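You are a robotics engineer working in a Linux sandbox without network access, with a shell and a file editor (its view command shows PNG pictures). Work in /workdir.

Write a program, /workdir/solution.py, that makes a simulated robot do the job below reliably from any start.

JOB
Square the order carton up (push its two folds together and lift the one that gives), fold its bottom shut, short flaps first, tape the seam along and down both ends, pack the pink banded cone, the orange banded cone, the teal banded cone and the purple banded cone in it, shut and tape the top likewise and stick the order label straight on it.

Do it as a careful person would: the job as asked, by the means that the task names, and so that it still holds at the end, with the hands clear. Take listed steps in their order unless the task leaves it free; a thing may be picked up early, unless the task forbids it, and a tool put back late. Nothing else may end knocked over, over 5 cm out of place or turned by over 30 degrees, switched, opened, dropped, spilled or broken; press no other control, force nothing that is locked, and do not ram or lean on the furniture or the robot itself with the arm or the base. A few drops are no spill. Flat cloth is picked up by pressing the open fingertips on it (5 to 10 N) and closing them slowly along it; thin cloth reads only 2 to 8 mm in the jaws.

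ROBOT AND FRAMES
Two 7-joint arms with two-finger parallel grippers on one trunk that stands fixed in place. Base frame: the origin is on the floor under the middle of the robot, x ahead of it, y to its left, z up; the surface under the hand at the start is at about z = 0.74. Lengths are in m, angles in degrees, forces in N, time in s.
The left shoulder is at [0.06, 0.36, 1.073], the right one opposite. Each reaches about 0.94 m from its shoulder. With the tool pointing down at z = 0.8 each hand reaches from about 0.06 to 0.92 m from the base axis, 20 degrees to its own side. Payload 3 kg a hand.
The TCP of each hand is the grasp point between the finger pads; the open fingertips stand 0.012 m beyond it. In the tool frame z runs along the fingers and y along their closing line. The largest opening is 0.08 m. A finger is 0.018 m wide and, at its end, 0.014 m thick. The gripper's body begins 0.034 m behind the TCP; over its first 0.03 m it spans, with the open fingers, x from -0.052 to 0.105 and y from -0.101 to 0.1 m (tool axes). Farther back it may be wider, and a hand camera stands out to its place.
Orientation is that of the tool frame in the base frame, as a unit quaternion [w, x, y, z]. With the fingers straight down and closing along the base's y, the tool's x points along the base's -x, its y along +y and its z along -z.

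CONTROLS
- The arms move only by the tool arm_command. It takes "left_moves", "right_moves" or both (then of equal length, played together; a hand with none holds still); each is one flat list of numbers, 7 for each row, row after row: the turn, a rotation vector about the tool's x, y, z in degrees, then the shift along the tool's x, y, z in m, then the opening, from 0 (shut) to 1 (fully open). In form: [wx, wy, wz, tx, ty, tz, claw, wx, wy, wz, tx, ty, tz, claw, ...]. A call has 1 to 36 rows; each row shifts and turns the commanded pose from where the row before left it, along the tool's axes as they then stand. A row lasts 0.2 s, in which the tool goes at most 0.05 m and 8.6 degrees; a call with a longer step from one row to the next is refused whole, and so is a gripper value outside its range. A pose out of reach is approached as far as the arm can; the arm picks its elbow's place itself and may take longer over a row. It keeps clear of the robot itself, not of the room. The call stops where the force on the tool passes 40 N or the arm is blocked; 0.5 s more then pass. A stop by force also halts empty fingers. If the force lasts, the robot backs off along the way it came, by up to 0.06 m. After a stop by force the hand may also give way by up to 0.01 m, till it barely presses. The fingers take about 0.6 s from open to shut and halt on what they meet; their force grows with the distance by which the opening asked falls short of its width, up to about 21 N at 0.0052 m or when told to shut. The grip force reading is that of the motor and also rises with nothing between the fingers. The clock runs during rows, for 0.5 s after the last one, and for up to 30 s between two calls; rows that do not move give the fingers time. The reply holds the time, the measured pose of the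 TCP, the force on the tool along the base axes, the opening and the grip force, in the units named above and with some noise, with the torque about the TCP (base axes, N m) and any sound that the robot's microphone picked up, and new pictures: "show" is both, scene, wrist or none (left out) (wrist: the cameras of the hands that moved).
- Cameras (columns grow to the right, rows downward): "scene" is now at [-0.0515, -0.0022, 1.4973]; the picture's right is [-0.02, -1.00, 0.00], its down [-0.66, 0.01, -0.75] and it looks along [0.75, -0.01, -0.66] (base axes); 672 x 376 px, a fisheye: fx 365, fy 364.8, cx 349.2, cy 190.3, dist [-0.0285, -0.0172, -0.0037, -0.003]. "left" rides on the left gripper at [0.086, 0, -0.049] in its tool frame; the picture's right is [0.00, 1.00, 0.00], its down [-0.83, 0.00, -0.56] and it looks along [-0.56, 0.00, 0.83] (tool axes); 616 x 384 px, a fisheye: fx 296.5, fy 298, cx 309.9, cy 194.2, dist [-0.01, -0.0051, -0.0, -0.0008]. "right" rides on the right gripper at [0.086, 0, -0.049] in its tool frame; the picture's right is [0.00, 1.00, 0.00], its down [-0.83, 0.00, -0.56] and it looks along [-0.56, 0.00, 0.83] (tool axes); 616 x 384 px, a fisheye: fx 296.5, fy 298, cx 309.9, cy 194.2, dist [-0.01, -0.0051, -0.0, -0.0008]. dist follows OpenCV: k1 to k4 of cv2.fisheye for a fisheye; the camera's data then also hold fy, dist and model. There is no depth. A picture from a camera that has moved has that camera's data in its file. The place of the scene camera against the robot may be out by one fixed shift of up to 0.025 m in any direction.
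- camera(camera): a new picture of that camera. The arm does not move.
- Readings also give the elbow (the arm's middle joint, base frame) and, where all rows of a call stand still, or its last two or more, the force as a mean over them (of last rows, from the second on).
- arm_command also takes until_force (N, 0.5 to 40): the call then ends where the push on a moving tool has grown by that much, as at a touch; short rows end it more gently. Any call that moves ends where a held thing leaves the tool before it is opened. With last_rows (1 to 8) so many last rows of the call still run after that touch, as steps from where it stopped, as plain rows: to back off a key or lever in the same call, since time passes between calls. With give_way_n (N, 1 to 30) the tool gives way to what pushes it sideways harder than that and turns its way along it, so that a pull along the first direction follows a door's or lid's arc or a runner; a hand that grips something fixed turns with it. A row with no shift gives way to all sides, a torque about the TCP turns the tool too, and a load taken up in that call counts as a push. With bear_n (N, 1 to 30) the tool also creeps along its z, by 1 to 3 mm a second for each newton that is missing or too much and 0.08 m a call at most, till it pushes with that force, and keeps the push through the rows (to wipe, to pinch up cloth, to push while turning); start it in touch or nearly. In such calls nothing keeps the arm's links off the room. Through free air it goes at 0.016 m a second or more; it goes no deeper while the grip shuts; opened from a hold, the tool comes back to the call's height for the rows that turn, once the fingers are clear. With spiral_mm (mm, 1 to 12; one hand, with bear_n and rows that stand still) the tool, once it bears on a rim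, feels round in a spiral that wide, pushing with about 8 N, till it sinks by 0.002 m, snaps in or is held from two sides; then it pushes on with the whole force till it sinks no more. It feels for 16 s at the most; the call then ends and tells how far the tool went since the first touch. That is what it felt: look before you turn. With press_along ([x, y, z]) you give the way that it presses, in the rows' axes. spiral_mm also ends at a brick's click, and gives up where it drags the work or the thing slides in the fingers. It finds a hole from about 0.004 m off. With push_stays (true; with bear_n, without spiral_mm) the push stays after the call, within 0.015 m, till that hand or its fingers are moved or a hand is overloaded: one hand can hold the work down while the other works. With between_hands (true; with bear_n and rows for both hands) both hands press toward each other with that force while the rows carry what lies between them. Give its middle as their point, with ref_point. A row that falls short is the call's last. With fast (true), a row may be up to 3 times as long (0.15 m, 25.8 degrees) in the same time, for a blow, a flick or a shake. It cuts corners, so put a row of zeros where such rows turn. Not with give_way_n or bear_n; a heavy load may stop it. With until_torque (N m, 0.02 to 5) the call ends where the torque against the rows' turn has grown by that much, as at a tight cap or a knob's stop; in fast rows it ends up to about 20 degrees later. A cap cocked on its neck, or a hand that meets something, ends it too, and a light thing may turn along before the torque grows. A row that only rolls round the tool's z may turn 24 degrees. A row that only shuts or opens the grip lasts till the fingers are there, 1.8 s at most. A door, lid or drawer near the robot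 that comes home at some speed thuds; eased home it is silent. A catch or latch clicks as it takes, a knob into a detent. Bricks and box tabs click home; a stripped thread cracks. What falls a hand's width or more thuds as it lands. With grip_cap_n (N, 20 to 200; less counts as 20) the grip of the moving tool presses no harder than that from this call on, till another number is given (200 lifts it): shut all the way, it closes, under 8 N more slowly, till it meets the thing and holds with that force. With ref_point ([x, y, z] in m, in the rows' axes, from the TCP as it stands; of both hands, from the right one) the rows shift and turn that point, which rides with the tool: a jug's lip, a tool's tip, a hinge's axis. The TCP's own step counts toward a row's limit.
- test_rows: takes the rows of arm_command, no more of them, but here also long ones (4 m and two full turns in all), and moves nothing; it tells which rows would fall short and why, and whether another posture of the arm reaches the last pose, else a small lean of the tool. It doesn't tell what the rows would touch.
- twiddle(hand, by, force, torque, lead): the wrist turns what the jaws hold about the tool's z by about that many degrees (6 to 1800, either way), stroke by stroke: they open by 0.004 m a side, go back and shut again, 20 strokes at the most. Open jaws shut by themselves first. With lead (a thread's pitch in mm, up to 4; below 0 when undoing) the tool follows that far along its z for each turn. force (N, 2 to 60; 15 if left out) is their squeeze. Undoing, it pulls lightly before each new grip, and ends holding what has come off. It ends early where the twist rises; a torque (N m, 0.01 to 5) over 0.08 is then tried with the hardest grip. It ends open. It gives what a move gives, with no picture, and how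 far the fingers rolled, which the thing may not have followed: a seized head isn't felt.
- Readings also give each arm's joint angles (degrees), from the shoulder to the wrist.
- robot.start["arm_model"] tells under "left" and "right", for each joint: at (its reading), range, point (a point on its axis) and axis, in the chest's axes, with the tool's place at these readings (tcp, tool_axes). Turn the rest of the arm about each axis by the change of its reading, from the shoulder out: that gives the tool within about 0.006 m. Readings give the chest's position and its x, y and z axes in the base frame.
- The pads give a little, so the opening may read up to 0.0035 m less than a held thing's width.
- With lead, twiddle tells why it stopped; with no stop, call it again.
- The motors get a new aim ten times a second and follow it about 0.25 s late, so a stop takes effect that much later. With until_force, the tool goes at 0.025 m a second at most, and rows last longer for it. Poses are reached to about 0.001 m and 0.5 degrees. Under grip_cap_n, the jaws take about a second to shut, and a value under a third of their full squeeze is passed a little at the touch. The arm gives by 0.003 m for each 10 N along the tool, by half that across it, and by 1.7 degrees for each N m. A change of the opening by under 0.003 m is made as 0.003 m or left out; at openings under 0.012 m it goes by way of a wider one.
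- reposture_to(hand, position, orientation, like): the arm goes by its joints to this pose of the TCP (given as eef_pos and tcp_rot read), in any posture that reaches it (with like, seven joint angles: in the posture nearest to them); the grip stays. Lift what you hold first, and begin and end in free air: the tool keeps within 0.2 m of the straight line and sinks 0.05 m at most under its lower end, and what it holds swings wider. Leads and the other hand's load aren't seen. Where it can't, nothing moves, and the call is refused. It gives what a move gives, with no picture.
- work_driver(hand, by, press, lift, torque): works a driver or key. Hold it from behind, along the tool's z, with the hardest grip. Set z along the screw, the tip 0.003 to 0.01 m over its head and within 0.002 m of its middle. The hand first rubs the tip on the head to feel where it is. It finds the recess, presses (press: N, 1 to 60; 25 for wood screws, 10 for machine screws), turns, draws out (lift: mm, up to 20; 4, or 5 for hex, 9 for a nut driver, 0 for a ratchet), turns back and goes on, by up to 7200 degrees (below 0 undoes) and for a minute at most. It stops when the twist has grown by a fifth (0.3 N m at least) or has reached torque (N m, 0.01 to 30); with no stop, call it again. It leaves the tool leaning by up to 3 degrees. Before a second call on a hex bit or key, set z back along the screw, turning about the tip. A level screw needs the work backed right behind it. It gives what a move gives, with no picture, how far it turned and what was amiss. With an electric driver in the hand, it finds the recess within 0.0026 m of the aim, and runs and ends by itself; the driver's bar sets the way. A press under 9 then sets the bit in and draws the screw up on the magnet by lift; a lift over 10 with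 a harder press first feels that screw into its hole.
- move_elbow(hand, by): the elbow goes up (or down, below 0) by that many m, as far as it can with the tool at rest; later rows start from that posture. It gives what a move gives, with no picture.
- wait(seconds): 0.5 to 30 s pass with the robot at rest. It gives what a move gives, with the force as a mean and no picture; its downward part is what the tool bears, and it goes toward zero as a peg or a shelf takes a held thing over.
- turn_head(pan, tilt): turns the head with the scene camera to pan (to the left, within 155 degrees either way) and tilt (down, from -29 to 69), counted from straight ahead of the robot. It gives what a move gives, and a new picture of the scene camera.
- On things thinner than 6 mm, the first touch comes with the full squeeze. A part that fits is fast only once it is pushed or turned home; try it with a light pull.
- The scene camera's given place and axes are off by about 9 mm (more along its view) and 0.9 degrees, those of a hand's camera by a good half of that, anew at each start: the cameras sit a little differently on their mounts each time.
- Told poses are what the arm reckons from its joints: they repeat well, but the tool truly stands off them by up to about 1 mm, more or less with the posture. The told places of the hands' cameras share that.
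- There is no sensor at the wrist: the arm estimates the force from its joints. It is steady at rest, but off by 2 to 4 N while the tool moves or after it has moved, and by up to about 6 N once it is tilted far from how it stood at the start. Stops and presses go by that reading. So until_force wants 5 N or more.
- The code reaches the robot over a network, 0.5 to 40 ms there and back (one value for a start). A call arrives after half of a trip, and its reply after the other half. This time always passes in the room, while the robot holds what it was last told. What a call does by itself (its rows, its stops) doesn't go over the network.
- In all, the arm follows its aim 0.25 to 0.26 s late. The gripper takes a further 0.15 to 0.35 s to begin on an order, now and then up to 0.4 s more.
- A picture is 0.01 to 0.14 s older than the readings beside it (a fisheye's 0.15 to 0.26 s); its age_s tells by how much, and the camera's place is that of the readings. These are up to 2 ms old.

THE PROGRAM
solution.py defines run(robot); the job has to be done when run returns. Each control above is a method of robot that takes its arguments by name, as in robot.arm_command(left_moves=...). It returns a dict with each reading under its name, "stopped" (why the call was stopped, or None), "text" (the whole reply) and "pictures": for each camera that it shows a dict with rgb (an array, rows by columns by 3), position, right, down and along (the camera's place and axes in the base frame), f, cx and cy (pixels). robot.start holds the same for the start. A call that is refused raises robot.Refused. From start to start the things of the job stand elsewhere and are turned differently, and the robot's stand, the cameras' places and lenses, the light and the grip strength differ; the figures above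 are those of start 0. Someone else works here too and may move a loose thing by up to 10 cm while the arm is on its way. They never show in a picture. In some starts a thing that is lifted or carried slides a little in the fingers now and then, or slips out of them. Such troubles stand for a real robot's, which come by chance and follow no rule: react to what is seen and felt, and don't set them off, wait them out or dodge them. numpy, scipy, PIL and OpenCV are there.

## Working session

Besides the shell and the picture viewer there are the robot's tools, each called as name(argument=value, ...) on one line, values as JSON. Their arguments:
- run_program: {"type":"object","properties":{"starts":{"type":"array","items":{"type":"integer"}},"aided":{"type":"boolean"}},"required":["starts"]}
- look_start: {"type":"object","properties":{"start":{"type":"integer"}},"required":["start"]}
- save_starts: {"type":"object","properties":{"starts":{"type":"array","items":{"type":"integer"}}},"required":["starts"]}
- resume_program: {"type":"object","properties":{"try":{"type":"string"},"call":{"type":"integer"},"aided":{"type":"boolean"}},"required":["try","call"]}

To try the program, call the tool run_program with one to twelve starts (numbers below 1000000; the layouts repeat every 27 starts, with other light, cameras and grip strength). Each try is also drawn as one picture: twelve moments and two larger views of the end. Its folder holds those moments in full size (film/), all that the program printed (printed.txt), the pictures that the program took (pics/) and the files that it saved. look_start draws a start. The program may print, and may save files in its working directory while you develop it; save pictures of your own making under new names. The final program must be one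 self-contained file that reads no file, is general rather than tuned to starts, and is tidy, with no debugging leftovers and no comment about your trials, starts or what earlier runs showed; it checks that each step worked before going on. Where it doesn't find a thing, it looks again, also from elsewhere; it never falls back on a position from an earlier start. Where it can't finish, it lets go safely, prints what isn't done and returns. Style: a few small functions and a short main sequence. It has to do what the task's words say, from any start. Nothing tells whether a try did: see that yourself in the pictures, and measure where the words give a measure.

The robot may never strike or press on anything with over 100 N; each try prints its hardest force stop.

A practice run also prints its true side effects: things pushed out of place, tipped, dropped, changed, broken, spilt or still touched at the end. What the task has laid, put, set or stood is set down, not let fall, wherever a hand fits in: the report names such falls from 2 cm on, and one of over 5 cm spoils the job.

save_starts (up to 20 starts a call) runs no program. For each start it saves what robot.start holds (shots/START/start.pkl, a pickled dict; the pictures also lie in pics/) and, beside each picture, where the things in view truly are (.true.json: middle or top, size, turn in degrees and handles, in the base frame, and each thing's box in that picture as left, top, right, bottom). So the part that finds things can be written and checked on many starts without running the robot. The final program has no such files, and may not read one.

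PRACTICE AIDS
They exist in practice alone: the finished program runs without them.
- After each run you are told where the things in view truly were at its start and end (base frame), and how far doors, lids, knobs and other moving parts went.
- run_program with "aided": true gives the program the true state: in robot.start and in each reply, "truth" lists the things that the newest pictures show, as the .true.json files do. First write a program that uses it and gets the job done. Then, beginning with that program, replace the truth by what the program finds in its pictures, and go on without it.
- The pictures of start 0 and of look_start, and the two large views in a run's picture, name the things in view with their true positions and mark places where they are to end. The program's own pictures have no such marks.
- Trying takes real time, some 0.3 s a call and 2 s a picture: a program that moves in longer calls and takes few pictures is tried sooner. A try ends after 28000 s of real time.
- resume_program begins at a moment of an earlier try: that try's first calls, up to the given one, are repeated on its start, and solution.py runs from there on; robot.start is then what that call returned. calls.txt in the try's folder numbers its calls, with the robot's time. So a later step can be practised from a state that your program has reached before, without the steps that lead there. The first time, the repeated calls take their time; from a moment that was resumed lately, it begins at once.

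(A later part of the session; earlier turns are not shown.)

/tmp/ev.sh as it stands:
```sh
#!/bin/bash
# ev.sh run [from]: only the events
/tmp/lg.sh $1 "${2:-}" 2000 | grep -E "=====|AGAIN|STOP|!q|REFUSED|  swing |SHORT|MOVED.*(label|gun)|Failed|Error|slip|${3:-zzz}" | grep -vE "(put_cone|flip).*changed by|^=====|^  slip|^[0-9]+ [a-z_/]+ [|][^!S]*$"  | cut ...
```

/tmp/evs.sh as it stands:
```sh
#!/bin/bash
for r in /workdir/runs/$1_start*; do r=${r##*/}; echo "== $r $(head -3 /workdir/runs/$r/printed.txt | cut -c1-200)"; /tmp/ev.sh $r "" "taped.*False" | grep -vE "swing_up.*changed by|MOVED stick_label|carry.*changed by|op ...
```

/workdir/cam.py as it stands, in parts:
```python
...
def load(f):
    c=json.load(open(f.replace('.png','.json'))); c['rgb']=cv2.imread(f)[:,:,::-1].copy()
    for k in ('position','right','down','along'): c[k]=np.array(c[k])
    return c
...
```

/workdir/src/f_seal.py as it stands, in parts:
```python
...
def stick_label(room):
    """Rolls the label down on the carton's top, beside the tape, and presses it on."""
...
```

run_program(starts=[2997,2998,2999,3000,3001,3003,3005,3006,3008])

```text
start 2997: the program ran to its end; ended at 1178 s after 681 calls; force stops 0; side effects: none; picture: runs/101_start2997/film.png
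truly, at the start (base frame, m): pink banded cone middle [0.464, -0.086, 0.787], turned -110.0 degrees; order carton inside top [0.523, 0.246, 0.818], turned -102.0 degrees; orange banded cone middle [0.514, -0.206, 0.787], turned 45.0 degrees; teal banded cone middle [0.559, -0.075, 0.787], turned 72.0 degrees; purple banded cone middle [0.384, -0.12, 0.787], turned 94.0 degrees; order label middle [0.684, -0.153, 0.815], turned -90.0 degrees; order carton left bottom flap middle [0.49, 0.284, 0.748], turned to 0.0 degrees (shut 90.0, open 0.0); order carton front bottom flap middle [0.48, 0.255, 0.742], turned to 0.0 degrees (shut 90.0, open 0.0); order carton left wall middle [0.583, 0.264, 0.748], turned to 2.0 degrees (shut 90.0, open 0.0); order carton back bottom flap middle [0.449, 0.109, 0.751], turned to 0.0 degrees (shut 90.0, open 0.0); order carton back wall middle [0.545, 0.088, 0.751], turned to 178.0 degrees (shut 90.0, open 0.0); order carton left top flap middle [0.676, 0.244, 0.748], turned to 0.0 degrees (shut 90.0, open 0.0); order carton right bottom flap middle [0.446, 0.079, 0.744], turned to -0.0 degrees (shut 90.0, open 0.0); order carton front top flap middle [0.673, 0.214, 0.742], turned to 0.0 degrees (shut 90.0, open 0.0); order carton right wall middle [0.539, 0.058, 0.744], turned to 2.0 degrees (shut 90.0, open 0.0); red tape gun middle [0.549, 0.434, 0.769], turned 1.0 degrees
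truly, at the end (base frame, m): order carton middle [0.465, 0.094, 0.802], turned 6.0 degrees; order label middle [0.482, -0.019, 0.865], turned -84.0 degrees; order carton front top flap middle [0.469, 0.056, 0.863], turned to 90.2 degrees (shut 90.0, open 0.0); order carton back top flap middle [0.474, -0.022, 0.863], turned to 90.2 degrees (shut 90.0, open 0.0); order carton right top flap middle [0.539, 0.026, 0.859], turned to 89.9 degrees (shut 90.0, open 0.0); order carton left top flap middle [0.403, 0.008, 0.859], turned to 89.9 degrees (shut 90.0, open 0.0); order carton back wall middle [0.478, -0.059, 0.802], turned to 88.5 degrees (shut 90.0, open 0.0)
truly, parts that move: order carton left bottom flap turns from 90 (shut) to 0 (open) degrees: 0 at the start, 0 to 98 on the way, 89.7 at the end; order carton front bottom flap turns from 90 (shut) to 0 (open) degrees: 0 at the start, 0 to 90.3 on the way, 90 at the end; order carton left wall turns from 90 (shut) to 0 (open) degrees: 2 at the start, 2 to 135 on the way, 91.5 at the end; order carton back bottom flap turns from 90 (shut) to 0 (open) degrees: 0 at the start, -18.1 to 90.3 on the way, 90 at the end; order carton back wall turns from 90 (shut) to 0 (open) degrees: 178 at the start, 45 to 178 on the way, 88.5 at the end; order carton left top flap turns from 90 (shut) to 0 (open) degrees: 0 at the start, -23.9 to 90.4 on the way, 89.9 at the end; order carton right bottom flap turns from 90 (shut) to 0 (open) degrees: -0 at the start, -0 to 99.2 on the way, 89.7 at the end; order carton front top flap turns from 90 (shut) to 0 (open) degrees: 0 at the start, -49 to 90.4 on the way, 90.2 at the end

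start 2998: the program ran to its end; ended at 1339 s after 794 calls; force stops 0; side effects: none; picture: runs/101_start2998/film.png
truly, at the start (base frame, m): pink banded cone middle [0.445, -0.119, 0.787], turned 102.0 degrees; order carton inside top [0.47, 0.175, 0.818], turned -63.0 degrees; orange banded cone middle [0.586, -0.254, 0.787], turned -3.0 degrees; teal banded cone middle [0.525, -0.105, 0.787], turned 149.0 degrees; purple banded cone middle [0.512, -0.213, 0.787], turned -88.0 degrees; order label middle [0.674, -0.103, 0.815], turned -64.0 degrees; order carton left wall middle [0.505, 0.227, 0.748], turned to 2.0 degrees (shut 90.0, open 0.0); order carton left top flap middle [0.589, 0.27, 0.748], turned to 0.0 degrees (shut 90.0, open 0.0); order carton front top flap middle [0.606, 0.245, 0.742], turned to 0.0 degrees (shut 90.0, open 0.0); order carton left bottom flap middle [0.42, 0.184, 0.748], turned to 0.0 degrees (shut 90.0, open 0.0); red tape gun middle [0.524, 0.422, 0.769], turned 2.0 degrees; order carton front bottom flap middle [0.43, 0.155, 0.742], turned to 0.0 degrees (shut 90.0, open 0.0); order carton right bottom flap middle [0.515, -0.004, 0.744], turned to -0.0 degrees (shut 90.0, open 0.0); label feeder middle [0.698, -0.091, 0.777], turned -64.0 degrees; order carton back wall middle [0.586, 0.066, 0.751], turned to 178.0 degrees (shut 90.0, open 0.0); order carton back top flap middle [0.674, 0.111, 0.751], turned to 0.0 degrees (shut 90.0, open 0.0)
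truly, at the end (base frame, m): order carton middle [0.453, 0.101, 0.802], turned 7.0 degrees; order label middle [0.471, -0.013, 0.865], turned -83.0 degrees; order carton front top flap middle [0.458, 0.063, 0.863], turned to 90.2 degrees (shut 90.0, open 0.0); order carton right top flap middle [0.529, 0.034, 0.859], turned to 89.9 degrees (shut 90.0, open 0.0); order carton back top flap middle [0.464, -0.014, 0.863], turned to 90.2 degrees (shut 90.0, open 0.0); order carton left top flap middle [0.393, 0.014, 0.859], turned to 89.9 degrees (shut 90.0, open 0.0); order carton back wall middle [0.469, -0.052, 0.802], turned to 88.4 degrees (shut 90.0, open 0.0); red tape gun middle [0.524, 0.421, 0.769], turned 2.0 degrees
truly, parts that move: order carton left wall turns from 90 (shut) to 0 (open) degrees: 2 at the start, 2 to 135 on the way, 91.6 at the end; order carton left top flap turns from 90 (shut) to 0 (open) degrees: 0 at the start, -24.4 to 90.7 on the way, 89.9 at the end; order carton front top flap turns from 90 (shut) to 0 (open) degrees: 0 at the start, -48.7 to 90.4 on the way, 90.2 at the end; order carton left bottom flap turns from 90 (shut) to 0 (open) degrees: 0 at the start, 0 to 98.5 on the way, 89.7 at the end; order carton front bottom flap turns from 90 (shut) to 0 (open) degrees: 0 at the start, 0 to 90.3 on the way, 90 at the end; order carton right bottom flap turns from 90 (shut) to 0 (open) degrees: -0 at the start, -0 to 99.8 on the way, 89.7 at the end; order carton back wall turns from 90 (shut) to 0 (open) degrees: 178 at the start, 45 to 178 on the way, 88.4 at the end; order carton back top flap turns from 90 (shut) to 0 (open) degrees: 0 at the start, -48.8 to 90.4 on the way, 90.2 at the end

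start 2999: the program ran to its end; ended at 1154 s after 675 calls; force stops 0; side effects: none; picture: runs/101_start2999/film.png
truly, at the start (base frame, m): pink banded cone middle [0.403, -0.099, 0.787], turned 62.0 degrees; order carton inside top [0.525, 0.224, 0.818], turned -82.0 degrees; orange banded cone middle [0.569, -0.296, 0.787], turned 65.0 degrees; teal banded cone middle [0.474, -0.107, 0.787], turned 177.0 degrees; purple banded cone middle [0.438, -0.224, 0.787], turned -66.0 degrees; order label middle [0.659, -0.127, 0.815], turned -96.0 degrees; order carton left bottom flap middle [0.481, 0.247, 0.748], turned to 0.0 degrees (shut 90.0, open 0.0); order carton front bottom flap middle [0.482, 0.217, 0.742], turned to 0.0 degrees (shut 90.0, open 0.0); order carton left wall middle [0.575, 0.261, 0.748], turned to 2.0 degrees (shut 90.0, open 0.0); order carton back bottom flap middle [0.503, 0.069, 0.751], turned to 0.0 degrees (shut 90.0, open 0.0); label feeder middle [0.685, -0.13, 0.777], turned -96.0 degrees; order carton left top flap middle [0.669, 0.275, 0.748], turned to 0.0 degrees (shut 90.0, open 0.0); order carton back wall middle [0.601, 0.083, 0.751], turned to 178.0 degrees (shut 90.0, open 0.0); order carton front top flap middle [0.677, 0.246, 0.742], turned to 0.0 degrees (shut 90.0, open 0.0); order carton right bottom flap middle [0.512, 0.04, 0.744], turned to -0.0 degrees (shut 90.0, open 0.0); order carton right wall middle [0.606, 0.053, 0.744], turned to 2.0 degrees (shut 90.0, open 0.0)
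truly, at the end (base frame, m): order carton middle [0.46, 0.138, 0.802], turned 4.0 degrees; order label middle [0.47, 0.023, 0.865], turned -87.0 degrees; order carton front top flap middle [0.462, 0.1, 0.863], turned to 90.2 degrees (shut 90.0, open 0.0); order carton right top flap middle [0.531, 0.066, 0.859], turned to 89.9 degrees (shut 90.0, open 0.0); order carton left top flap middle [0.394, 0.056, 0.859], turned to 89.9 degrees (shut 90.0, open 0.0); order carton back top flap middle [0.463, 0.022, 0.863], turned to 90.2 degrees (shut 90.0, open 0.0)
truly, parts that move: order carton left bottom flap turns from 90 (shut) to 0 (open) degrees: 0 at the start, 0 to 99.1 on the way, 89.7 at the end; order carton front bottom flap turns from 90 (shut) to 0 (open) degrees: 0 at the start, -1 to 90.4 on the way, 90 at the end; order carton left wall turns from 90 (shut) to 0 (open) degrees: 2 at the start, 2 to 135 on the way, 91.4 at the end; order carton back bottom flap turns from 90 (shut) to 0 (open) degrees: 0 at the start, -21.7 to 90.3 on the way, 90 at the end; order carton left top flap turns from 90 (shut) to 0 (open) degrees: 0 at the start, -21.5 to 91.1 on the way, 89.9 at the end; order carton back wall turns from 90 (shut) to 0 (open) degrees: 178 at the start, 45 to 178 on the way, 88.6 at the end; order carton front top flap turns from 90 (shut) to 0 (open) degrees: 0 at the start, -48.8 to 90.4 on the way, 90.2 at the end; order carton right bottom flap turns from 90 (shut) to 0 (open) degrees: -0 at the start, -0 to 100.2 on the way, 89.7 at the end

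start 3000: the program ran to its end; ended at 1234 s after 700 calls; force stops 0; side effects: none; picture: runs/101_start3000/film.png
truly, at the start (base frame, m): pink banded cone middle [0.589, -0.119, 0.787], turned 96.0 degrees; order carton inside top [0.597, 0.216, 0.818], turned -86.0 degrees; orange banded cone middle [0.497, -0.173, 0.787], turned 173.0 degrees; teal banded cone middle [0.84, 0.046, 0.787], turned 92.0 degrees; purple banded cone middle [0.631, -0.298, 0.787], turned 124.0 degrees; order label middle [0.767, -0.092, 0.815], turned -101.0 degrees; order carton left wall middle [0.649, 0.25, 0.748], turned to 2.0 degrees (shut 90.0, open 0.0); order carton left bottom flap middle [0.555, 0.243, 0.748], turned to 0.0 degrees (shut 90.0, open 0.0); order carton front bottom flap middle [0.553, 0.213, 0.742], turned to 0.0 degrees (shut 90.0, open 0.0); order carton left top flap middle [0.744, 0.257, 0.748], turned to 0.0 degrees (shut 90.0, open 0.0); order carton front top flap middle [0.75, 0.228, 0.742], turned to 0.0 degrees (shut 90.0, open 0.0); order carton back wall middle [0.663, 0.071, 0.751], turned to 178.0 degrees (shut 90.0, open 0.0); order carton back bottom flap middle [0.565, 0.063, 0.751], turned to 0.0 degrees (shut 90.0, open 0.0); red tape gun middle [0.713, 0.419, 0.769], turned 2.0 degrees; order carton right bottom flap middle [0.571, 0.033, 0.744], turned to -0.0 degrees (shut 90.0, open 0.0); order carton right wall middle [0.666, 0.04, 0.744], turned to 2.0 degrees (shut 90.0, open 0.0)
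truly, at the end (base frame, m): order carton middle [0.554, 0.191, 0.802], turned 11.0 degrees; order label middle [0.58, 0.077, 0.865], turned -81.0 degrees; order carton front top flap middle [0.561, 0.153, 0.863], turned to 90.2 degrees (shut 90.0, open 0.0); order carton left top flap middle [0.5, 0.101, 0.859], turned to 89.9 degrees (shut 90.0, open 0.0); order carton right top flap middle [0.635, 0.129, 0.859], turned to 89.9 degrees (shut 90.0, open 0.0); order carton back top flap middle [0.573, 0.077, 0.863], turned to 90.2 degrees (shut 90.0, open 0.0); order carton left wall middle [0.462, 0.095, 0.802], turned to 91.0 degrees (shut 90.0, open 0.0)
truly, parts that move: order carton left wall turns from 90 (shut) to 0 (open) degrees: 2 at the start, 2 to 135 on the way, 91 at the end; order carton left bottom flap turns from 90 (shut) to 0 (open) degrees: 0 at the start, 0 to 100.1 on the way, 89.7 at the end; order carton front bottom flap turns from 90 (shut) to 0 (open) degrees: 0 at the start, -1.4 to 90.4 on the way, 90 at the end; order carton left top flap turns from 90 (shut) to 0 (open) degrees: 0 at the start, -24.1 to 91.1 on the way, 89.9 at the end; order carton front top flap turns from 90 (shut) to 0 (open) degrees: 0 at the start, -48.6 to 90.4 on the way, 90.2 at the end; order carton back wall turns from 90 (shut) to 0 (open) degrees: 178 at the start, 45 to 178 on the way, 89 at the end; order carton back bottom flap turns from 90 (shut) to 0 (open) degrees: 0 at the start, -20.4 to 90.3 on the way, 90 at the end; order carton right bottom flap turns from 90 (shut) to 0 (open) degrees: -0 at the start, -0 to 100.4 on the way, 89.7 at the end

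start 3001: the program ran to its end; ended at 883 s after 526 calls; force stops 0; side effects: order label is still touched; picture: runs/101_start3001/film.png
truly, at the start (base frame, m): pink banded cone middle [0.603, -0.298, 0.787], turned -167.0 degrees; order carton inside top [0.559, 0.003, 0.818], turned -55.0 degrees; orange banded cone middle [0.528, -0.409, 0.787], turned 29.0 degrees; teal banded cone middle [0.474, -0.309, 0.787], turned -25.0 degrees; purple banded cone middle [0.708, -0.437, 0.787], turned -36.0 degrees; order label middle [0.716, -0.272, 0.815], turned -93.0 degrees; order carton left top flap middle [0.665, 0.113, 0.748], turned to 0.0 degrees (shut 90.0, open 0.0); order carton left wall middle [0.587, 0.059, 0.748], turned to 2.0 degrees (shut 90.0, open 0.0); order carton front top flap middle [0.685, 0.091, 0.742], turned to 0.0 degrees (shut 90.0, open 0.0); red tape gun middle [0.638, 0.273, 0.769], turned 2.0 degrees; order carton left bottom flap middle [0.509, 0.004, 0.748], turned to 0.0 degrees (shut 90.0, open 0.0); order carton front bottom flap middle [0.523, -0.022, 0.742], turned to 0.0 degrees (shut 90.0, open 0.0); order carton back top flap middle [0.771, -0.032, 0.751], turned to 0.0 degrees (shut 90.0, open 0.0); order carton back wall middle [0.69, -0.089, 0.751], turned to 178.0 degrees (shut 90.0, open 0.0); order carton back bottom flap middle [0.609, -0.145, 0.751], turned to 0.0 degrees (shut 90.0, open 0.0); order carton right bottom flap middle [0.629, -0.168, 0.744], turned to -0.0 degrees (shut 90.0, open 0.0)
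truly, at the end (base frame, m): order carton middle [0.491, 0.074, 0.802], turned 10.0 degrees; pink banded cone middle [0.618, -0.274, 0.758], turned 97.0 degrees; order carton inside top [0.503, -0.002, 0.748], turned 10.0 degrees; orange banded cone middle [0.524, -0.598, 0.787], turned 29.0 degrees; teal banded cone middle [0.635, -0.599, 0.787], turned -27.0 degrees; purple banded cone middle [0.445, -0.669, 0.787], turned -36.0 degrees; order label middle [0.716, -0.272, 0.815], turned -93.0 degrees; label feeder middle [0.742, -0.273, 0.777], turned -93.0 degrees; order carton back top flap middle [0.514, -0.107, 0.888], turned to -48.6 degrees (shut 90.0, open 0.0); order carton back wall middle [0.51, -0.078, 0.802], turned to 87.6 degrees (shut 90.0, open 0.0); order carton back bottom flap middle [0.503, -0.041, 0.742], turned to 90.2 degrees (shut 90.0, open 0.0); order carton right wall middle [0.606, 0.015, 0.802], turned to 92.4 degrees (shut 90.0, open 0.0); order carton right bottom flap middle [0.568, 0.011, 0.746], turned to 89.9 degrees (shut 90.0, open 0.0); order carton right top flap middle [0.621, 0.017, 0.894], turned to -24.2 degrees (shut 90.0, open 0.0); order carton left bottom flap middle [0.433, -0.015, 0.746], turned to 89.9 degrees (shut 90.0, open 0.0); order carton front bottom flap middle [0.497, 0.036, 0.742], turned to 90.2 degrees (shut 90.0, open 0.0)
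truly, parts that move: order carton left top flap turns from 90 (shut) to 0 (open) degrees: 0 at the start, -24.8 to 0 on the way, -24.8 at the end; order carton left wall turns from 90 (shut) to 0 (open) degrees: 2 at the start, 2 to 135 on the way, 92.4 at the end; order carton front top flap turns from 90 (shut) to 0 (open) degrees: 0 at the start, -48.8 to 3.6 on the way, -48.6 at the end; order carton left bottom flap turns from 90 (shut) to 0 (open) degrees: 0 at the start, 0 to 98.7 on the way, 89.9 at the end; order carton front bottom flap turns from 90 (shut) to 0 (open) degrees: 0 at the start, 0 to 90.3 on the way, 90.2 at the end; order carton back top flap turns from 90 (shut) to 0 (open) degrees: 0 at the start, -48.8 to 3.3 on the way, -48.6 at the end; order carton back wall turns from 90 (shut) to 0 (open) degrees: 178 at the start, 45 to 178 on the way, 87.6 at the end; order carton back bottom flap turns from 90 (shut) to 0 (open) degrees: 0 at the start, -24 to 90.3 on the way, 90.2 at the end
FAILED pack Failed('the pink cone could not be stood up again')

start 3003: the program ran to its end; ended at 1099 s after 632 calls; force stops 0; side effects: none; picture: runs/101_start3003/film.png
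truly, at the start (base frame, m): pink banded cone middle [0.464, -0.232, 0.787], turned 81.0 degrees; order carton inside top [0.459, 0.168, 0.819], turned -70.0 degrees; orange banded cone middle [0.449, -0.121, 0.787], turned 49.0 degrees; teal banded cone middle [0.589, -0.11, 0.787], turned -87.0 degrees; purple banded cone middle [0.527, -0.293, 0.787], turned -89.0 degrees; order label middle [0.743, -0.155, 0.815], turned -86.0 degrees; order carton back top flap middle [0.655, 0.081, 0.751], turned to 0.0 degrees (shut 90.0, open 0.0); order carton front top flap middle [0.603, 0.221, 0.742], turned to -0.0 degrees (shut 90.0, open 0.0); order carton left top flap middle [0.589, 0.248, 0.748], turned to 0.0 degrees (shut 90.0, open 0.0); order carton back wall middle [0.562, 0.046, 0.751], turned to 178.0 degrees (shut 90.0, open 0.0); order carton left wall middle [0.5, 0.215, 0.748], turned to 2.0 degrees (shut 90.0, open 0.0); order carton right wall middle [0.572, 0.018, 0.744], turned to 2.0 degrees (shut 90.0, open 0.0); red tape gun middle [0.596, 0.386, 0.769], turned 1.0 degrees; label feeder middle [0.769, -0.154, 0.777], turned -86.0 degrees; leaflet middle [0.973, 0.021, 0.873], turned -90.0 degrees; order carton back bottom flap middle [0.469, 0.012, 0.751], turned to 0.0 degrees (shut 90.0, open 0.0)
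truly, at the end (base frame, m): order carton middle [0.499, 0.055, 0.802], turned 6.0 degrees; order label middle [0.515, -0.057, 0.865], turned -84.0 degrees; order carton back top flap middle [0.507, -0.06, 0.863], turned to 90.3 degrees (shut 90.0, open 0.0); order carton left top flap middle [0.437, -0.03, 0.859], turned to 90.0 degrees (shut 90.0, open 0.0); order carton front top flap middle [0.503, 0.017, 0.863], turned to 90.2 degrees (shut 90.0, open 0.0); order carton back wall middle [0.511, -0.098, 0.802], turned to 88.2 degrees (shut 90.0, open 0.0); order carton right top flap middle [0.573, -0.012, 0.859], turned to 90.0 degrees (shut 90.0, open 0.0); red tape gun middle [0.596, 0.388, 0.769], turned 0.0 degrees
truly, parts that move: order carton back top flap turns from 90 (shut) to 0 (open) degrees: 0 at the start, -48.7 to 90.3 on the way, 90.3 at the end; order carton front top flap turns from 90 (shut) to 0 (open) degrees: -0 at the start, -48.8 to 90.4 on the way, 90.2 at the end; order carton left top flap turns from 90 (shut) to 0 (open) degrees: 0 at the start, -23.9 to 90.4 on the way, 90 at the end; order carton back wall turns from 90 (shut) to 0 (open) degrees: 178 at the start, 45 to 178 on the way, 88.2 at the end; order carton left wall turns from 90 (shut) to 0 (open) degrees: 2 at the start, 2 to 135 on the way, 91.8 at the end; order carton right wall turns from 90 (shut) to 0 (open) degrees: 2 at the start, 2 to 135 on the way, 91.8 at the end; order carton back bottom flap turns from 90 (shut) to 0 (open) degrees: 0 at the start, -21.3 to 90.3 on the way, 90 at the end; order carton left bottom flap turns from 90 (shut) to 0 (open) degrees: 0 at the start, 0 to 98.6 on the way, 89.7 at the end

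start 3005: the program ran to its end; ended at 1149 s after 675 calls; force stops 0; side effects: none; picture: runs/101_start3005/film.png
truly, at the start (base frame, m): pink banded cone middle [0.517, -0.244, 0.787], turned -53.0 degrees; order carton inside top [0.676, 0.176, 0.819], turned -104.0 degrees; orange banded cone middle [0.525, -0.142, 0.787], turned 1.0 degrees; teal banded cone middle [0.671, -0.208, 0.787], turned 94.0 degrees; purple banded cone middle [0.667, -0.336, 0.787], turned 74.0 degrees; order label middle [0.801, -0.2, 0.815], turned -86.0 degrees; order carton left bottom flap middle [0.644, 0.215, 0.748], turned to 0.0 degrees (shut 90.0, open 0.0); order carton front bottom flap middle [0.633, 0.186, 0.742], turned to -0.0 degrees (shut 90.0, open 0.0); order carton back bottom flap middle [0.598, 0.041, 0.751], turned to 0.0 degrees (shut 90.0, open 0.0); order carton right bottom flap middle [0.594, 0.011, 0.744], turned to -0.0 degrees (shut 90.0, open 0.0); order carton left wall middle [0.736, 0.192, 0.748], turned to 2.0 degrees (shut 90.0, open 0.0); order carton back wall middle [0.694, 0.017, 0.751], turned to 178.0 degrees (shut 90.0, open 0.0)
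truly, at the end (base frame, m): order carton middle [0.537, 0.138, 0.802], turned 12.0 degrees; order label middle [0.565, 0.028, 0.865], turned -79.0 degrees; order carton front top flap middle [0.544, 0.1, 0.863], turned to 90.2 degrees (shut 90.0, open 0.0); order carton left top flap middle [0.483, 0.047, 0.859], turned to 90.0 degrees (shut 90.0, open 0.0); order carton right top flap middle [0.617, 0.077, 0.859], turned to 90.0 degrees (shut 90.0, open 0.0); order carton back top flap middle [0.556, 0.024, 0.863], turned to 90.3 degrees (shut 90.0, open 0.0); order carton left wall middle [0.445, 0.04, 0.802], turned to 91.5 degrees (shut 90.0, open 0.0)
truly, parts that move: order carton left bottom flap turns from 90 (shut) to 0 (open) degrees: 0 at the start, 0 to 98.8 on the way, 89.7 at the end; order carton front bottom flap turns from 90 (shut) to 0 (open) degrees: -0 at the start, -1.4 to 90.3 on the way, 90 at the end; order carton back bottom flap turns from 90 (shut) to 0 (open) degrees: 0 at the start, -18.2 to 90.4 on the way, 90 at the end; order carton right bottom flap turns from 90 (shut) to 0 (open) degrees: -0 at the start, -0 to 100 on the way, 89.7 at the end; order carton left wall turns from 90 (shut) to 0 (open) degrees: 2 at the start, 2 to 135 on the way, 91.5 at the end; order carton back wall turns from 90 (shut) to 0 (open) degrees: 178 at the start, 45 to 178 on the way, 88.5 at the end; order carton right wall turns from 90 (shut) to 0 (open) degrees: 2 at the start, 2 to 135 on the way, 91.5 at the end; order carton right top flap turns from 90 (shut) to 0 (open) degrees: -0 at the start, -24.9 to 90.5 on the way, 90 at the end

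start 3006: the program ran to its end; ended at 1518 s after 884 calls; force stops 0; side effects: none; picture: runs/101_start3006/film.png
truly, at the start (base frame, m): pink banded cone middle [0.563, -0.225, 0.787], turned 136.0 degrees; order carton inside top [0.614, 0.083, 0.818], turned -116.0 degrees; orange banded cone middle [0.577, -0.301, 0.787], turned -166.0 degrees; teal banded cone middle [0.631, -0.235, 0.787], turned 1.0 degrees; purple banded cone middle [0.681, -0.331, 0.787], turned -144.0 degrees; order label middle [0.739, -0.197, 0.815], turned -101.0 degrees; order carton left bottom flap middle [0.591, 0.127, 0.748], turned to 0.0 degrees (shut 90.0, open 0.0); order carton front bottom flap middle [0.574, 0.102, 0.742], turned to 0.0 degrees (shut 90.0, open 0.0); order carton back bottom flap middle [0.509, -0.033, 0.751], turned to 0.0 degrees (shut 90.0, open 0.0); order carton right wall middle [0.584, -0.103, 0.744], turned to 2.0 degrees (shut 90.0, open 0.0); order carton left wall middle [0.676, 0.086, 0.748], turned to 2.0 degrees (shut 90.0, open 0.0); label feeder middle [0.764, -0.202, 0.777], turned -101.0 degrees; order carton right bottom flap middle [0.499, -0.062, 0.744], turned to -0.0 degrees (shut 90.0, open 0.0); order carton back wall middle [0.598, -0.076, 0.751], turned to 178.0 degrees (shut 90.0, open 0.0); order carton back top flap middle [0.686, -0.119, 0.751], turned to 0.0 degrees (shut 90.0, open 0.0); red tape gun middle [0.657, 0.328, 0.769], turned 2.0 degrees
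truly, at the end (base frame, m): order carton middle [0.518, 0.118, 0.802], turned 20.0 degrees; order label middle [0.561, 0.012, 0.865], turned -70.0 degrees; order carton front top flap middle [0.531, 0.082, 0.863], turned to 90.2 degrees (shut 90.0, open 0.0); order carton right top flap middle [0.607, 0.069, 0.859], turned to 90.0 degrees (shut 90.0, open 0.0); order carton left top flap middle [0.478, 0.02, 0.859], turned to 90.0 degrees (shut 90.0, open 0.0); order carton back top flap middle [0.554, 0.008, 0.863], turned to 90.3 degrees (shut 90.0, open 0.0)
truly, parts that move: order carton left bottom flap turns from 90 (shut) to 0 (open) degrees: 0 at the start, 0 to 98 on the way, 89.7 at the end; order carton front bottom flap turns from 90 (shut) to 0 (open) degrees: 0 at the start, -0.4 to 90.3 on the way, 90 at the end; order carton back bottom flap turns from 90 (shut) to 0 (open) degrees: 0 at the start, -24 to 90.3 on the way, 90 at the end; order carton right wall turns from 90 (shut) to 0 (open) degrees: 2 at the start, 2 to 135 on the way, 91.3 at the end; order carton left wall turns from 90 (shut) to 0 (open) degrees: 2 at the start, 2 to 135 on the way, 91.3 at the end; order carton right bottom flap turns from 90 (shut) to 0 (open) degrees: -0 at the start, -0 to 99.2 on the way, 89.7 at the end; order carton back wall turns from 90 (shut) to 0 (open) degrees: 178 at the start, 45 to 178 on the way, 88.7 at the end; order carton back top flap turns from 90 (shut) to 0 (open) degrees: 0 at the start, -48.8 to 90.4 on the way, 90.3 at the end

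start 3008: the program ran to its end; ended at 1172 s after 712 calls; force stops 1, the hardest at 44 N; side effects: order carton on the floor; order cone on the floor; order cone on the floor; order cone on the floor; order cone on the floor; order label is still touched; picture: runs/101_start3008/film.png
truly, at the start (base frame, m): pink banded cone middle [0.427, -0.252, 0.787], turned 176.0 degrees; order carton inside top [0.495, 0.058, 0.819], turned -60.0 degrees; orange banded cone middle [0.565, -0.37, 0.787], turned -93.0 degrees; teal banded cone middle [0.516, -0.248, 0.787], turned 4.0 degrees; purple banded cone middle [0.46, -0.337, 0.787], turned -170.0 degrees; order label middle [0.713, -0.316, 0.815], turned -71.0 degrees; order carton back bottom flap middle [0.532, -0.094, 0.751], turned to 0.0 degrees (shut 90.0, open 0.0); order carton back wall middle [0.617, -0.044, 0.751], turned to 178.0 degrees (shut 90.0, open 0.0); order carton left bottom flap middle [0.445, 0.064, 0.748], turned to 0.0 degrees (shut 90.0, open 0.0); order carton left wall middle [0.528, 0.112, 0.748], turned to 2.0 degrees (shut 90.0, open 0.0); order carton front bottom flap middle [0.457, 0.036, 0.742], turned to -0.0 degrees (shut 90.0, open 0.0); order carton back top flap middle [0.703, 0.005, 0.751], turned to 0.0 degrees (shut 90.0, open 0.0); order carton left top flap middle [0.61, 0.159, 0.748], turned to 0.0 degrees (shut 90.0, open 0.0); order carton front top flap middle [0.629, 0.135, 0.742], turned to -0.0 degrees (shut 90.0, open 0.0); label feeder middle [0.737, -0.308, 0.777], turned -71.0 degrees
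truly, at the end (base frame, m): order label middle [0.404, -0.185, 1.164], turned -179.0 degrees
truly, parts that move: order carton back bottom flap turns from 90 (shut) to 0 (open) degrees: 0 at the start, -14.7 to 90.3 on the way, 90 at the end; order carton back wall turns from 90 (shut) to 0 (open) degrees: 178 at the start, 45 to 178 on the way, 88.4 at the end; order carton left bottom flap turns from 90 (shut) to 0 (open) degrees: 0 at the start, 0 to 97.7 on the way, 89.7 at the end; order carton left wall turns from 90 (shut) to 0 (open) degrees: 2 at the start, 2 to 135 on the way, 91.6 at the end; order carton front bottom flap turns from 90 (shut) to 0 (open) degrees: -0 at the start, -0 to 90.3 on the way, 90 at the end; order carton back top flap turns from 90 (shut) to 0 (open) degrees: 0 at the start, -48.9 to 90.4 on the way, 90.3 at the end; order carton left top flap turns from 90 (shut) to 0 (open) degrees: 0 at the start, -23.4 to 90.6 on the way, 90 at the end; order carton front top flap turns from 90 (shut) to 0 (open) degrees: -0 at the start, -48.7 to 90.4 on the way, 90.2 at the end
FAILED label Failed('the label is not to be seen as it should be')
```

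```bash
cd /workdir; /tmp/evs.sh 101 12 | cut -c1-150; echo; grep -a -A60 "===== label" runs/101_start3008/log.txt | cut -c1-190 | head -40
```

```text
== 101_start2997 
== 101_start2998 
74 put_cone | r 498,-481,934 e14,219,-1 F1,0,0 o24 !q3,-3,-19,145,-2,38,-14 STOP row 10 (right hand): the held thing left the tool; the comm heard: th
AGAIN the teal cone could not be stood aside
520 pick_cone/lift_cone | r 522,-600,934 e-1,0,-7 F0,-1,-2 o0 STOP row 3 (right hand): the held thing left the tool; the comma
AGAIN the purple cone could not be packed
== 101_start2999 
== 101_start3000 
285 take_gun | l 675,402,871 F-2,2,0 o0 STOP row 5 (left hand): the held thing left the tool; the comman
AGAIN the tape gun could not be taken
322 bear_down/press | r 594,-1,955 e2,1,20 F-5,0,15 !q18,24,10,108,44,53,-112
== 101_start3001 FAILED pack Failed('the pink cone could not be stood up again')
380 pick_cone/lift_cone | r 564,-700,942 F1,0,0 o15 STOP row 3 (right hand): the held thing left the tool; the comma heard: thud
AGAIN the pink cone could not be packed
  swing right [-28. -26.  -1. 146.  79.  77.  62.] got [-18. -21.  22. 125.   7.  79.  -8.] stopped (right hand): the held thing left the tool; the co
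AGAIN the pink cone could not be stood up again
459 recover_cone/lift_cone | r 638,-271,783 e0,0,21 F0,2,-1 o68 !q11,36,-2,112,2,40,-183 STOP row 2 (right hand): the force on the tool changed by as 
AGAIN the pink cone could not be stood up again
492 recover_cone/lift_cone | r 638,-272,783 e0,-1,17 F1,1,1 o68 !q10,36,-1,112,0,40,-183 STOP row 2 (right hand): the force on the tool changed by as 
AGAIN the pink cone could not be stood up again
525 recover_cone/lift_cone | r 638,-271,783 e0,-1,13 F1,1,0 o68 STOP row 2 (right hand): the force on the tool changed by as muc
    raise Failed(what)
<run_path>.Failed: the pink cone could not be stood up again
== 101_start3003 
== 101_start3005 
73 pick_cone/lift_cone | r 669,-206,929 F0,-1,2 o25 STOP row 3 (right hand): the held thing left the tool; the comma
AGAIN the teal cone could not be stood aside
== 101_start3006 
440 pick_cone/lift_cone | r 735,-601,939 e0,0,-2 F0,-2,-1 o0 STOP row 3 (right hand): the held thing left the tool; the comma
AGAIN the teal cone could not be packed
  SHORT overhead/fly right  row 9 (row 9: the arm is stretched; short by 0.039 m and 0.0 degrees)
  SHORT overhead/fly right  row 1 (row 1: the arm is stretched; short by 0.041 m and 0.0 degrees)
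472 overhead/fly | r 710,-668,1057 e-50,61,28 F1,0,0 !q-34,62,-3,26,35,112,62
  SHORT recover_cone/overhead right  row 2 (row 2: the arm is stretched; short by 0.029 m and 7.0 degrees)
  SHORT recover_cone/overhead right  row 1 (row 1: the arm is stretched; short by 0.021 m and 5.0 degrees)
476 recover_cone/overhead | r 740,-655,1046 e-20,-4,4 a5 F0,0,-1 !q-32,61,4,28,20,104,64
  SHORT fly/clear right  row 1 (row 1: the arm is stretched; short by 0.033 m and 0.0 degrees)
532 put_cone | r 552,-552,1044 e7,-519,1 a5 F-1,-4,-3 o0 !q-9,-6,-8,132,-27,46,-105 STOP row 7 (right hand): the held thing left the tool; the comma h
AGAIN the purple cone could not be packed
  taped seal/tape_on_top [102, 103] False 000000260000
== 101_start3008 FAILED label Failed('the label is not to be seen as it should be')
380 pick_cone/lift_cone | r 634,-601,940 F0,-2,3 o0 STOP row 3 (right hand): the held thing left the tool; the comma
AGAIN the pink cone could not be packed
674 stick_label | r 543,-44,899 e1,4,20 a1 F-3,-1,3 o0 !q142,-74,-94,116,-77,79,-24 STOP row 11 (right hand): the force on the tool passed its limit
    raise Failed("the " + name + " is not to be seen as it should be")
<run_path>.Failed: the label is not to be seen as it should be

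===== label after call 647
  fit bring/look [90, 91] card 496,-19,9.6 a-3 c1.00 s0.49 guess 496,-18,9.6
  plan stick_label/bring 504,-19,8.6 cost 0.04 here 0.05
[659 1097] take_label/approach | r 606,-353,922 e0,0,0 a0 F-2,0,2 o32 
  fit take_label/approach [92] white slate 712,-318,18.8 a0 c1.00 s0.79 guess 713,-318,18.7
[662 1100] stick_label/take_label | r 614,-351,823 e0,0,1 a0 F-4,0,2 o32 
[663 1101] stick_label/take_label | r 662,-335,821 e0,0,-1 a0 F-6,-1,3 o32 
[664 1102] stick_label/take_label | r 662,-335,826 e0,0,4 a1 F-4,-1,14 o6 
[665 1105] stick_label/take_label | r 634,-345,871 e1,0,-1 a0 F-2,1,1 o0 
[666 1109] stick_label/take_label | r 615,-352,1012 e1,-1,0 a0 F-4,1,2 o0 
[669 1114] stick_label | r 484,-59,958 e0,-1,0 a0 F-5,0,4 o0 
[670 1118] stick_label | r 461,-63,895 e1,-1,0 a0 F-4,0,4 o0 
[671 1119] stick_label | r 461,-63,895 e1,-1,0 a0 F-3,0,1 o16 
[672 1122] stick_label | r 414,-71,924 e1,-1,-1 a0 F-3,-1,2 o16 
[673 1123] stick_label | r 542,-50,938 e1,-1,-1 a0 F-3,1,2 o0 
[674 1126] stick_label | r 543,-44,899 e1,4,20 a1 F-3,-1,3 o0 !q142,-74,-94,116,-77,79,-24 STOP stopped in row 11 (right hand): the force on the tool passed its limit
[675 1127] stick_label/press | r 543,-44,898 e0,0,3 a0 F-2,-1,4 o0 
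[676 1128] stick_label/press | r 543,-44,898 e0,0,5 a0 F-3,-2,9 o0 
[677 1128] stick_label/press | r 543,-44,898 e0,0,6 a0 F-4,-3,13 o0 
[678 1131] stick_label | r 505,-54,894 e2,1,15 a1 F3,0,35 o0 
[679 1131] stick_label/press | r 505,-54,889 e2,1,13 a1 F2,-1,29 o0 
[680 1132] stick_label/press | r 505,-54,884 e2,2,13 a1 F0,-1,30 o0 
[681 1135] stick_label | r 463,-62,883 e0,0,4 a0 F1,-1,12 o0 
[682 1135] stick_label/press | r 463,-62,882 e0,0,6 a0 F1,-2,18 o0 
[683 1136] stick_label/press | r 463,-62,881 e0,0,7 a0 F0,-2,20 o0 
[684 1137] stick_label/press | r 463,-62,880 e0,0,6 a0 F0,-2,17 o0 
[685 1137] stick_label/press | r 463,-61,879 e0,0,7 a0 F0,-2,19 o0 
[686 1138] stick_label/press | r 463,-61,878 e0,0,7 a0 F0,0,19 o0 
[687 1139] stick_label/press | r 463,-61,877 e0,1,7 a0 F0,-1,20 o0 
[688 1140] stick_label/press | r 463,-61,877 e0,1,8 a0 F0,-2,21 o0 
[689 1143] fly/clear | l 501,271,1178 e1,1,-1 a0 F0,-1,0 o0 | r 500,-270,1180 e0,0,0 a0 F-1,0,2 o0  heard: thud, thud, thud
  fit stick_label/look [94, 95] white 391,-42,44.7 a90 c0.25 s0.30 guess 503,-55,9.6
  fit stick_label/look [94, 95, 96, 97] white 621,-66,7.6 a90 c0.33 s0.21 guess 503,-55,9.6
  fit stick_label/look [94, 95, 96, 97, 98, 99] white 633,-56,28.7 a90 c0.26 s0.16 guess 503,-55,9.6
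Traceback (most recent call last):
  File "solution.py", line 1665, in dev_run
    try: fn(room)
         ~~^^^^^^
  File "solution.py", line 1528, in stick_label
    stuck = room.look("label", stuck_shape).spot
```

View /workdir/runs/101_start3008/film.png

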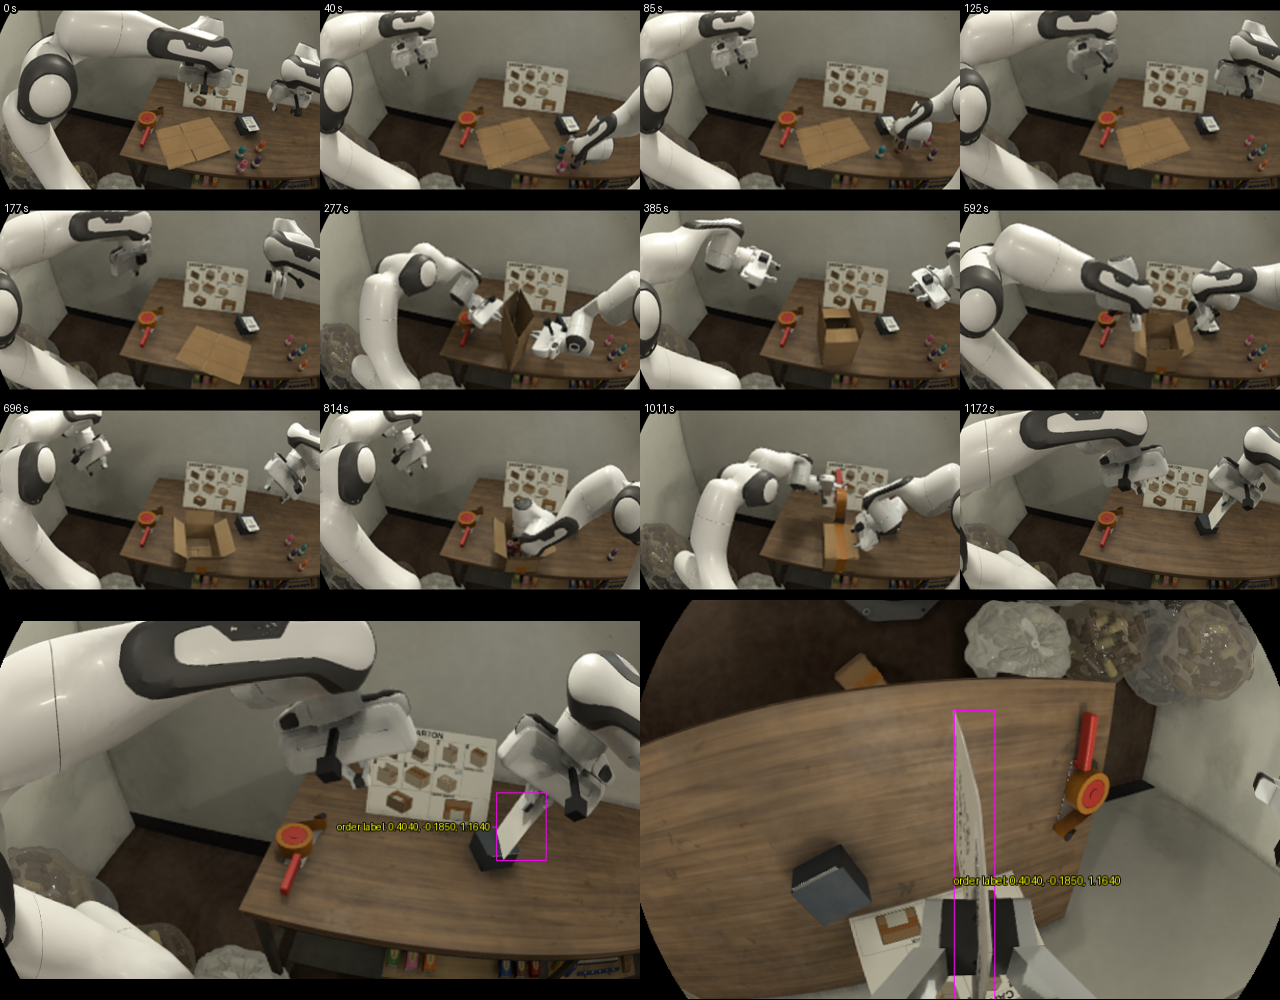

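```bash
cd /workdir && for r in 101_start2997 101_start3005; do grep -a -A16 "===== label" runs/$r/log.txt | grep -v plan | cut -c1-120 | tail -13; done; grep -ah -A8 "fit take_label/approach" runs/09[45]*/log.txt runs/10*/log.txt | grep -a "take_label |" | awk '(NR%5)==3{print $(NF-3),$(NF-1),$NF}' | tr '\n' ';'; ls runs/101_start3008/*.pkl | tail -12
```

```text
[629 1096] shove/take_between | l 417,88,852 e0,0,0 a0 F2,-2,1 o80 | r 463,-135,852 e1,0,-1 a0 F-1,5,-1 o80 
[630 1098] shove/take_between | l 422,66,852 e-1,9,0 a0 F-3,21,5 o80 | r 459,-115,852 e3,-10,0 a0 F1,-16,1 o80 
[631 1101] shove/take_between | l 426,104,852 e1,8,0 a0 F-1,16,4 o80 | r 449,-80,852 e3,-10,0 a0 F1,-16,2 o80 
[632 1102] shove/unclasp | l 422,126,853 e0,0,1 a0 F3,-3,1 o80 | r 451,-100,852 e1,0,0 a0 F0,6,0 o80 
  fit bring/look [81, 82] card 475,18,6.5 a9 c1.00 s0.48 guess 476,18,7.0
[644 1124] take_label/approach | r 570,-152,922 e0,0,0 a0 F-1,0,2 o32 
  fit take_label/approach [83] white slate 681,-153,-0.2 a0 c1.00 s0.83 guess 683,-154,-0.4
[647 1126] stick_label/take_label | r 578,-153,822 e0,0,0 a0 F-2,0,2 o32 
[648 1127] stick_label/take_label | r 628,-153,822 e0,0,0 a0 F-3,0,2 o32 
[649 1128] stick_label/take_label | r 628,-153,828 e0,0,6 a1 F-5,-1,15 o4 
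[650 1132] stick_label/take_label | r 598,-152,872 e0,0,0 a0 F-1,0,1 o0 
[651 1135] stick_label/take_label | r 578,-153,1012 e0,-1,0 a0 F-1,0,0 o0 
[654 1139] stick_label | r 460,-21,958 e0,0,0 a0 F-1,0,0 o0 
  fit take_label/approach [87] white slate 798,-199,3.6 a0 c1.00 s0.81 guess 799,-200,4.0
[640 1096] stick_label/take_label | r 695,-206,823 e0,0,1 a0 F0,0,-1 o32 
[641 1098] stick_label/take_label | r 744,-203,822 e-1,0,0 a0 F-1,-1,-3 o32 
[642 1099] stick_label/take_label | r 742,-203,828 e-2,0,6 a1 F-10,-4,9 o3 
[643 1102] stick_label/take_label | r 714,-205,872 e0,0,0 a0 F-1,-1,-3 o0 
[644 1106] stick_label/take_label | r 695,-206,1012 e0,0,0 a0 F0,-1,-2 o0 
[647 1110] stick_label | r 540,23,959 e-1,0,1 a0 F-2,-1,-1 o0 
[648 1114] stick_label | r 517,19,896 e0,0,1 a0 F0,1,-1 o0 
[649 1115] stick_label | r 517,18,896 e0,-1,1 a0 F-1,0,-2 o16 
[650 1118] stick_label | r 471,10,926 e0,-1,1 a0 F-2,0,0 o16 
[651 1120] stick_label | r 599,33,938 e0,-1,-1 a0 F-1,1,0 o0 
[652 1123] stick_label | r 598,34,879 e-1,-1,0 a0 F-1,0,0 o0 
[653 1124] stick_label/press | r 598,34,877 e0,0,1 a0 F-1,-1,2 o0 
e0,0,6 F-4,-1,7 o4;e-2,0,5 F-10,-3,7 o4;e0,0,6 F-7,1,14 o4;e1,0,10 F-2,-4,25 o2;e-1,0,3 F-2,-3,8 o6;e0,0,6 F-1,-1,15 o4;e-1,1,8 F-10,-1,13 o3;e0,0,8 F-4,-3,16 o3;e0,0,4 F-4,-2,10 o6;e-1,1,7 F-5,-2,15 o3;e0,-1,9 F-11,-7,20 o2;e2,0,10 F-1,-3,22 o1;e0,0,7 F-5,-6,19 o4;e-1,0,5 F-3,-2,11 o4;e0,0,6 F-2,-1,13 o4;e1,0,9 F-6,-5,19 o2;e0,1,5 F-1,-2,17 o5;e1,0,7 F-1,-2,15 o4;e1,0,7 F-4,1,14 o4;e0,0,8 F-5,-2,15 o3;e-2,0,6 F-4,-2,12 o4;e0,0,9 F-8,-4,20 o2;e1,-1,10 F-5,-5,18 o2;e0,0,6 F-5,-1,15 o4;e-1,0,5 F-2,-6,9 o5;e0,-1,9 F-2,-4,19 o2;e1,1,9 F-4,0,14 o2;e0,0,9 F0,-4,16 o3;e-2,0,6 F-10,-4,9 o3;e2,1,11 F-6,-8,18 o1;e0,0,4 F-4,-1,14 o6;runs/101_start3008/st_pack.pkl
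runs/101_start3008/st_short.pkl
runs/101_start3008/st_splay.pkl
runs/101_start3008/st_square.pkl
runs/101_start3008/st_stand.pkl
runs/101_start3008/st_top.pkl
runs/101_start3008/tape038.pkl
runs/101_start3008/tape040.pkl
runs/101_start3008/tape041.pkl
runs/101_start3008/tape086.pkl
runs/101_start3008/tape088.pkl
runs/101_start3008/tape089.pkl
```

```bash
cd /workdir && ls runs/101_start3008/p09* runs/101_start3005/p08[89]* runs/101_start3008/film | tr '\n' ' '; python3 - <<'E'
import pickle,glob,numpy as np
from PIL import Image
fs=[glob.glob(f'runs/{r}/p*take_label_right.pkl')[0] for r in ('101_start3008','101_start3005','101_start2997','101_start2999')]
fs=[sorted(glob.glob(f'runs/{r}/p*stick_label.take_label_right.pkl'))[-1] for r in ('101_start3008','101_start3005','101_start2997','101_start2999')]
im=Image.new('RGB',(1232,768))
for i,f in enumerate(fs): im.paste(Image.fromarray(np.array(pickle.load(open(f,'rb'))['data']['rgb'],np.uint8)),(616*(i%2),384*(i//2)))
im.save('v/a.png')
E
```

```text
runs/101_start3005/p088_stick_label.take_label_right.pkl runs/101_start3005/p089_stick_label.look_left.pkl runs/101_start3008/p090_bring.look_left.pkl runs/101_start3008/p091_bring.look_right.pkl runs/101_start3008/p092_take_label.approach_right.pkl runs/101_start3008/p093_stick_label.take_label_right.pkl runs/101_start3008/p094_stick_label.look_left.pkl runs/101_start3008/p095_stick_label.look_right.pkl runs/101_start3008/p096_stick_label.look_left.pkl runs/101_start3008/p097_stick_label.look_right.pkl runs/101_start3008/p098_stick_label.look_left.pkl runs/101_start3008/p099_stick_label.look_right.pkl  runs/101_start3008/film: 00_0s.png 01_40s.png 02_85s.png 03_125s.png 04_177s.png 05_277s.png 06_385s.png 07_592s.png 08_696s.png 09_814s.png 10_1011s.png 11_1172s.png 
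```

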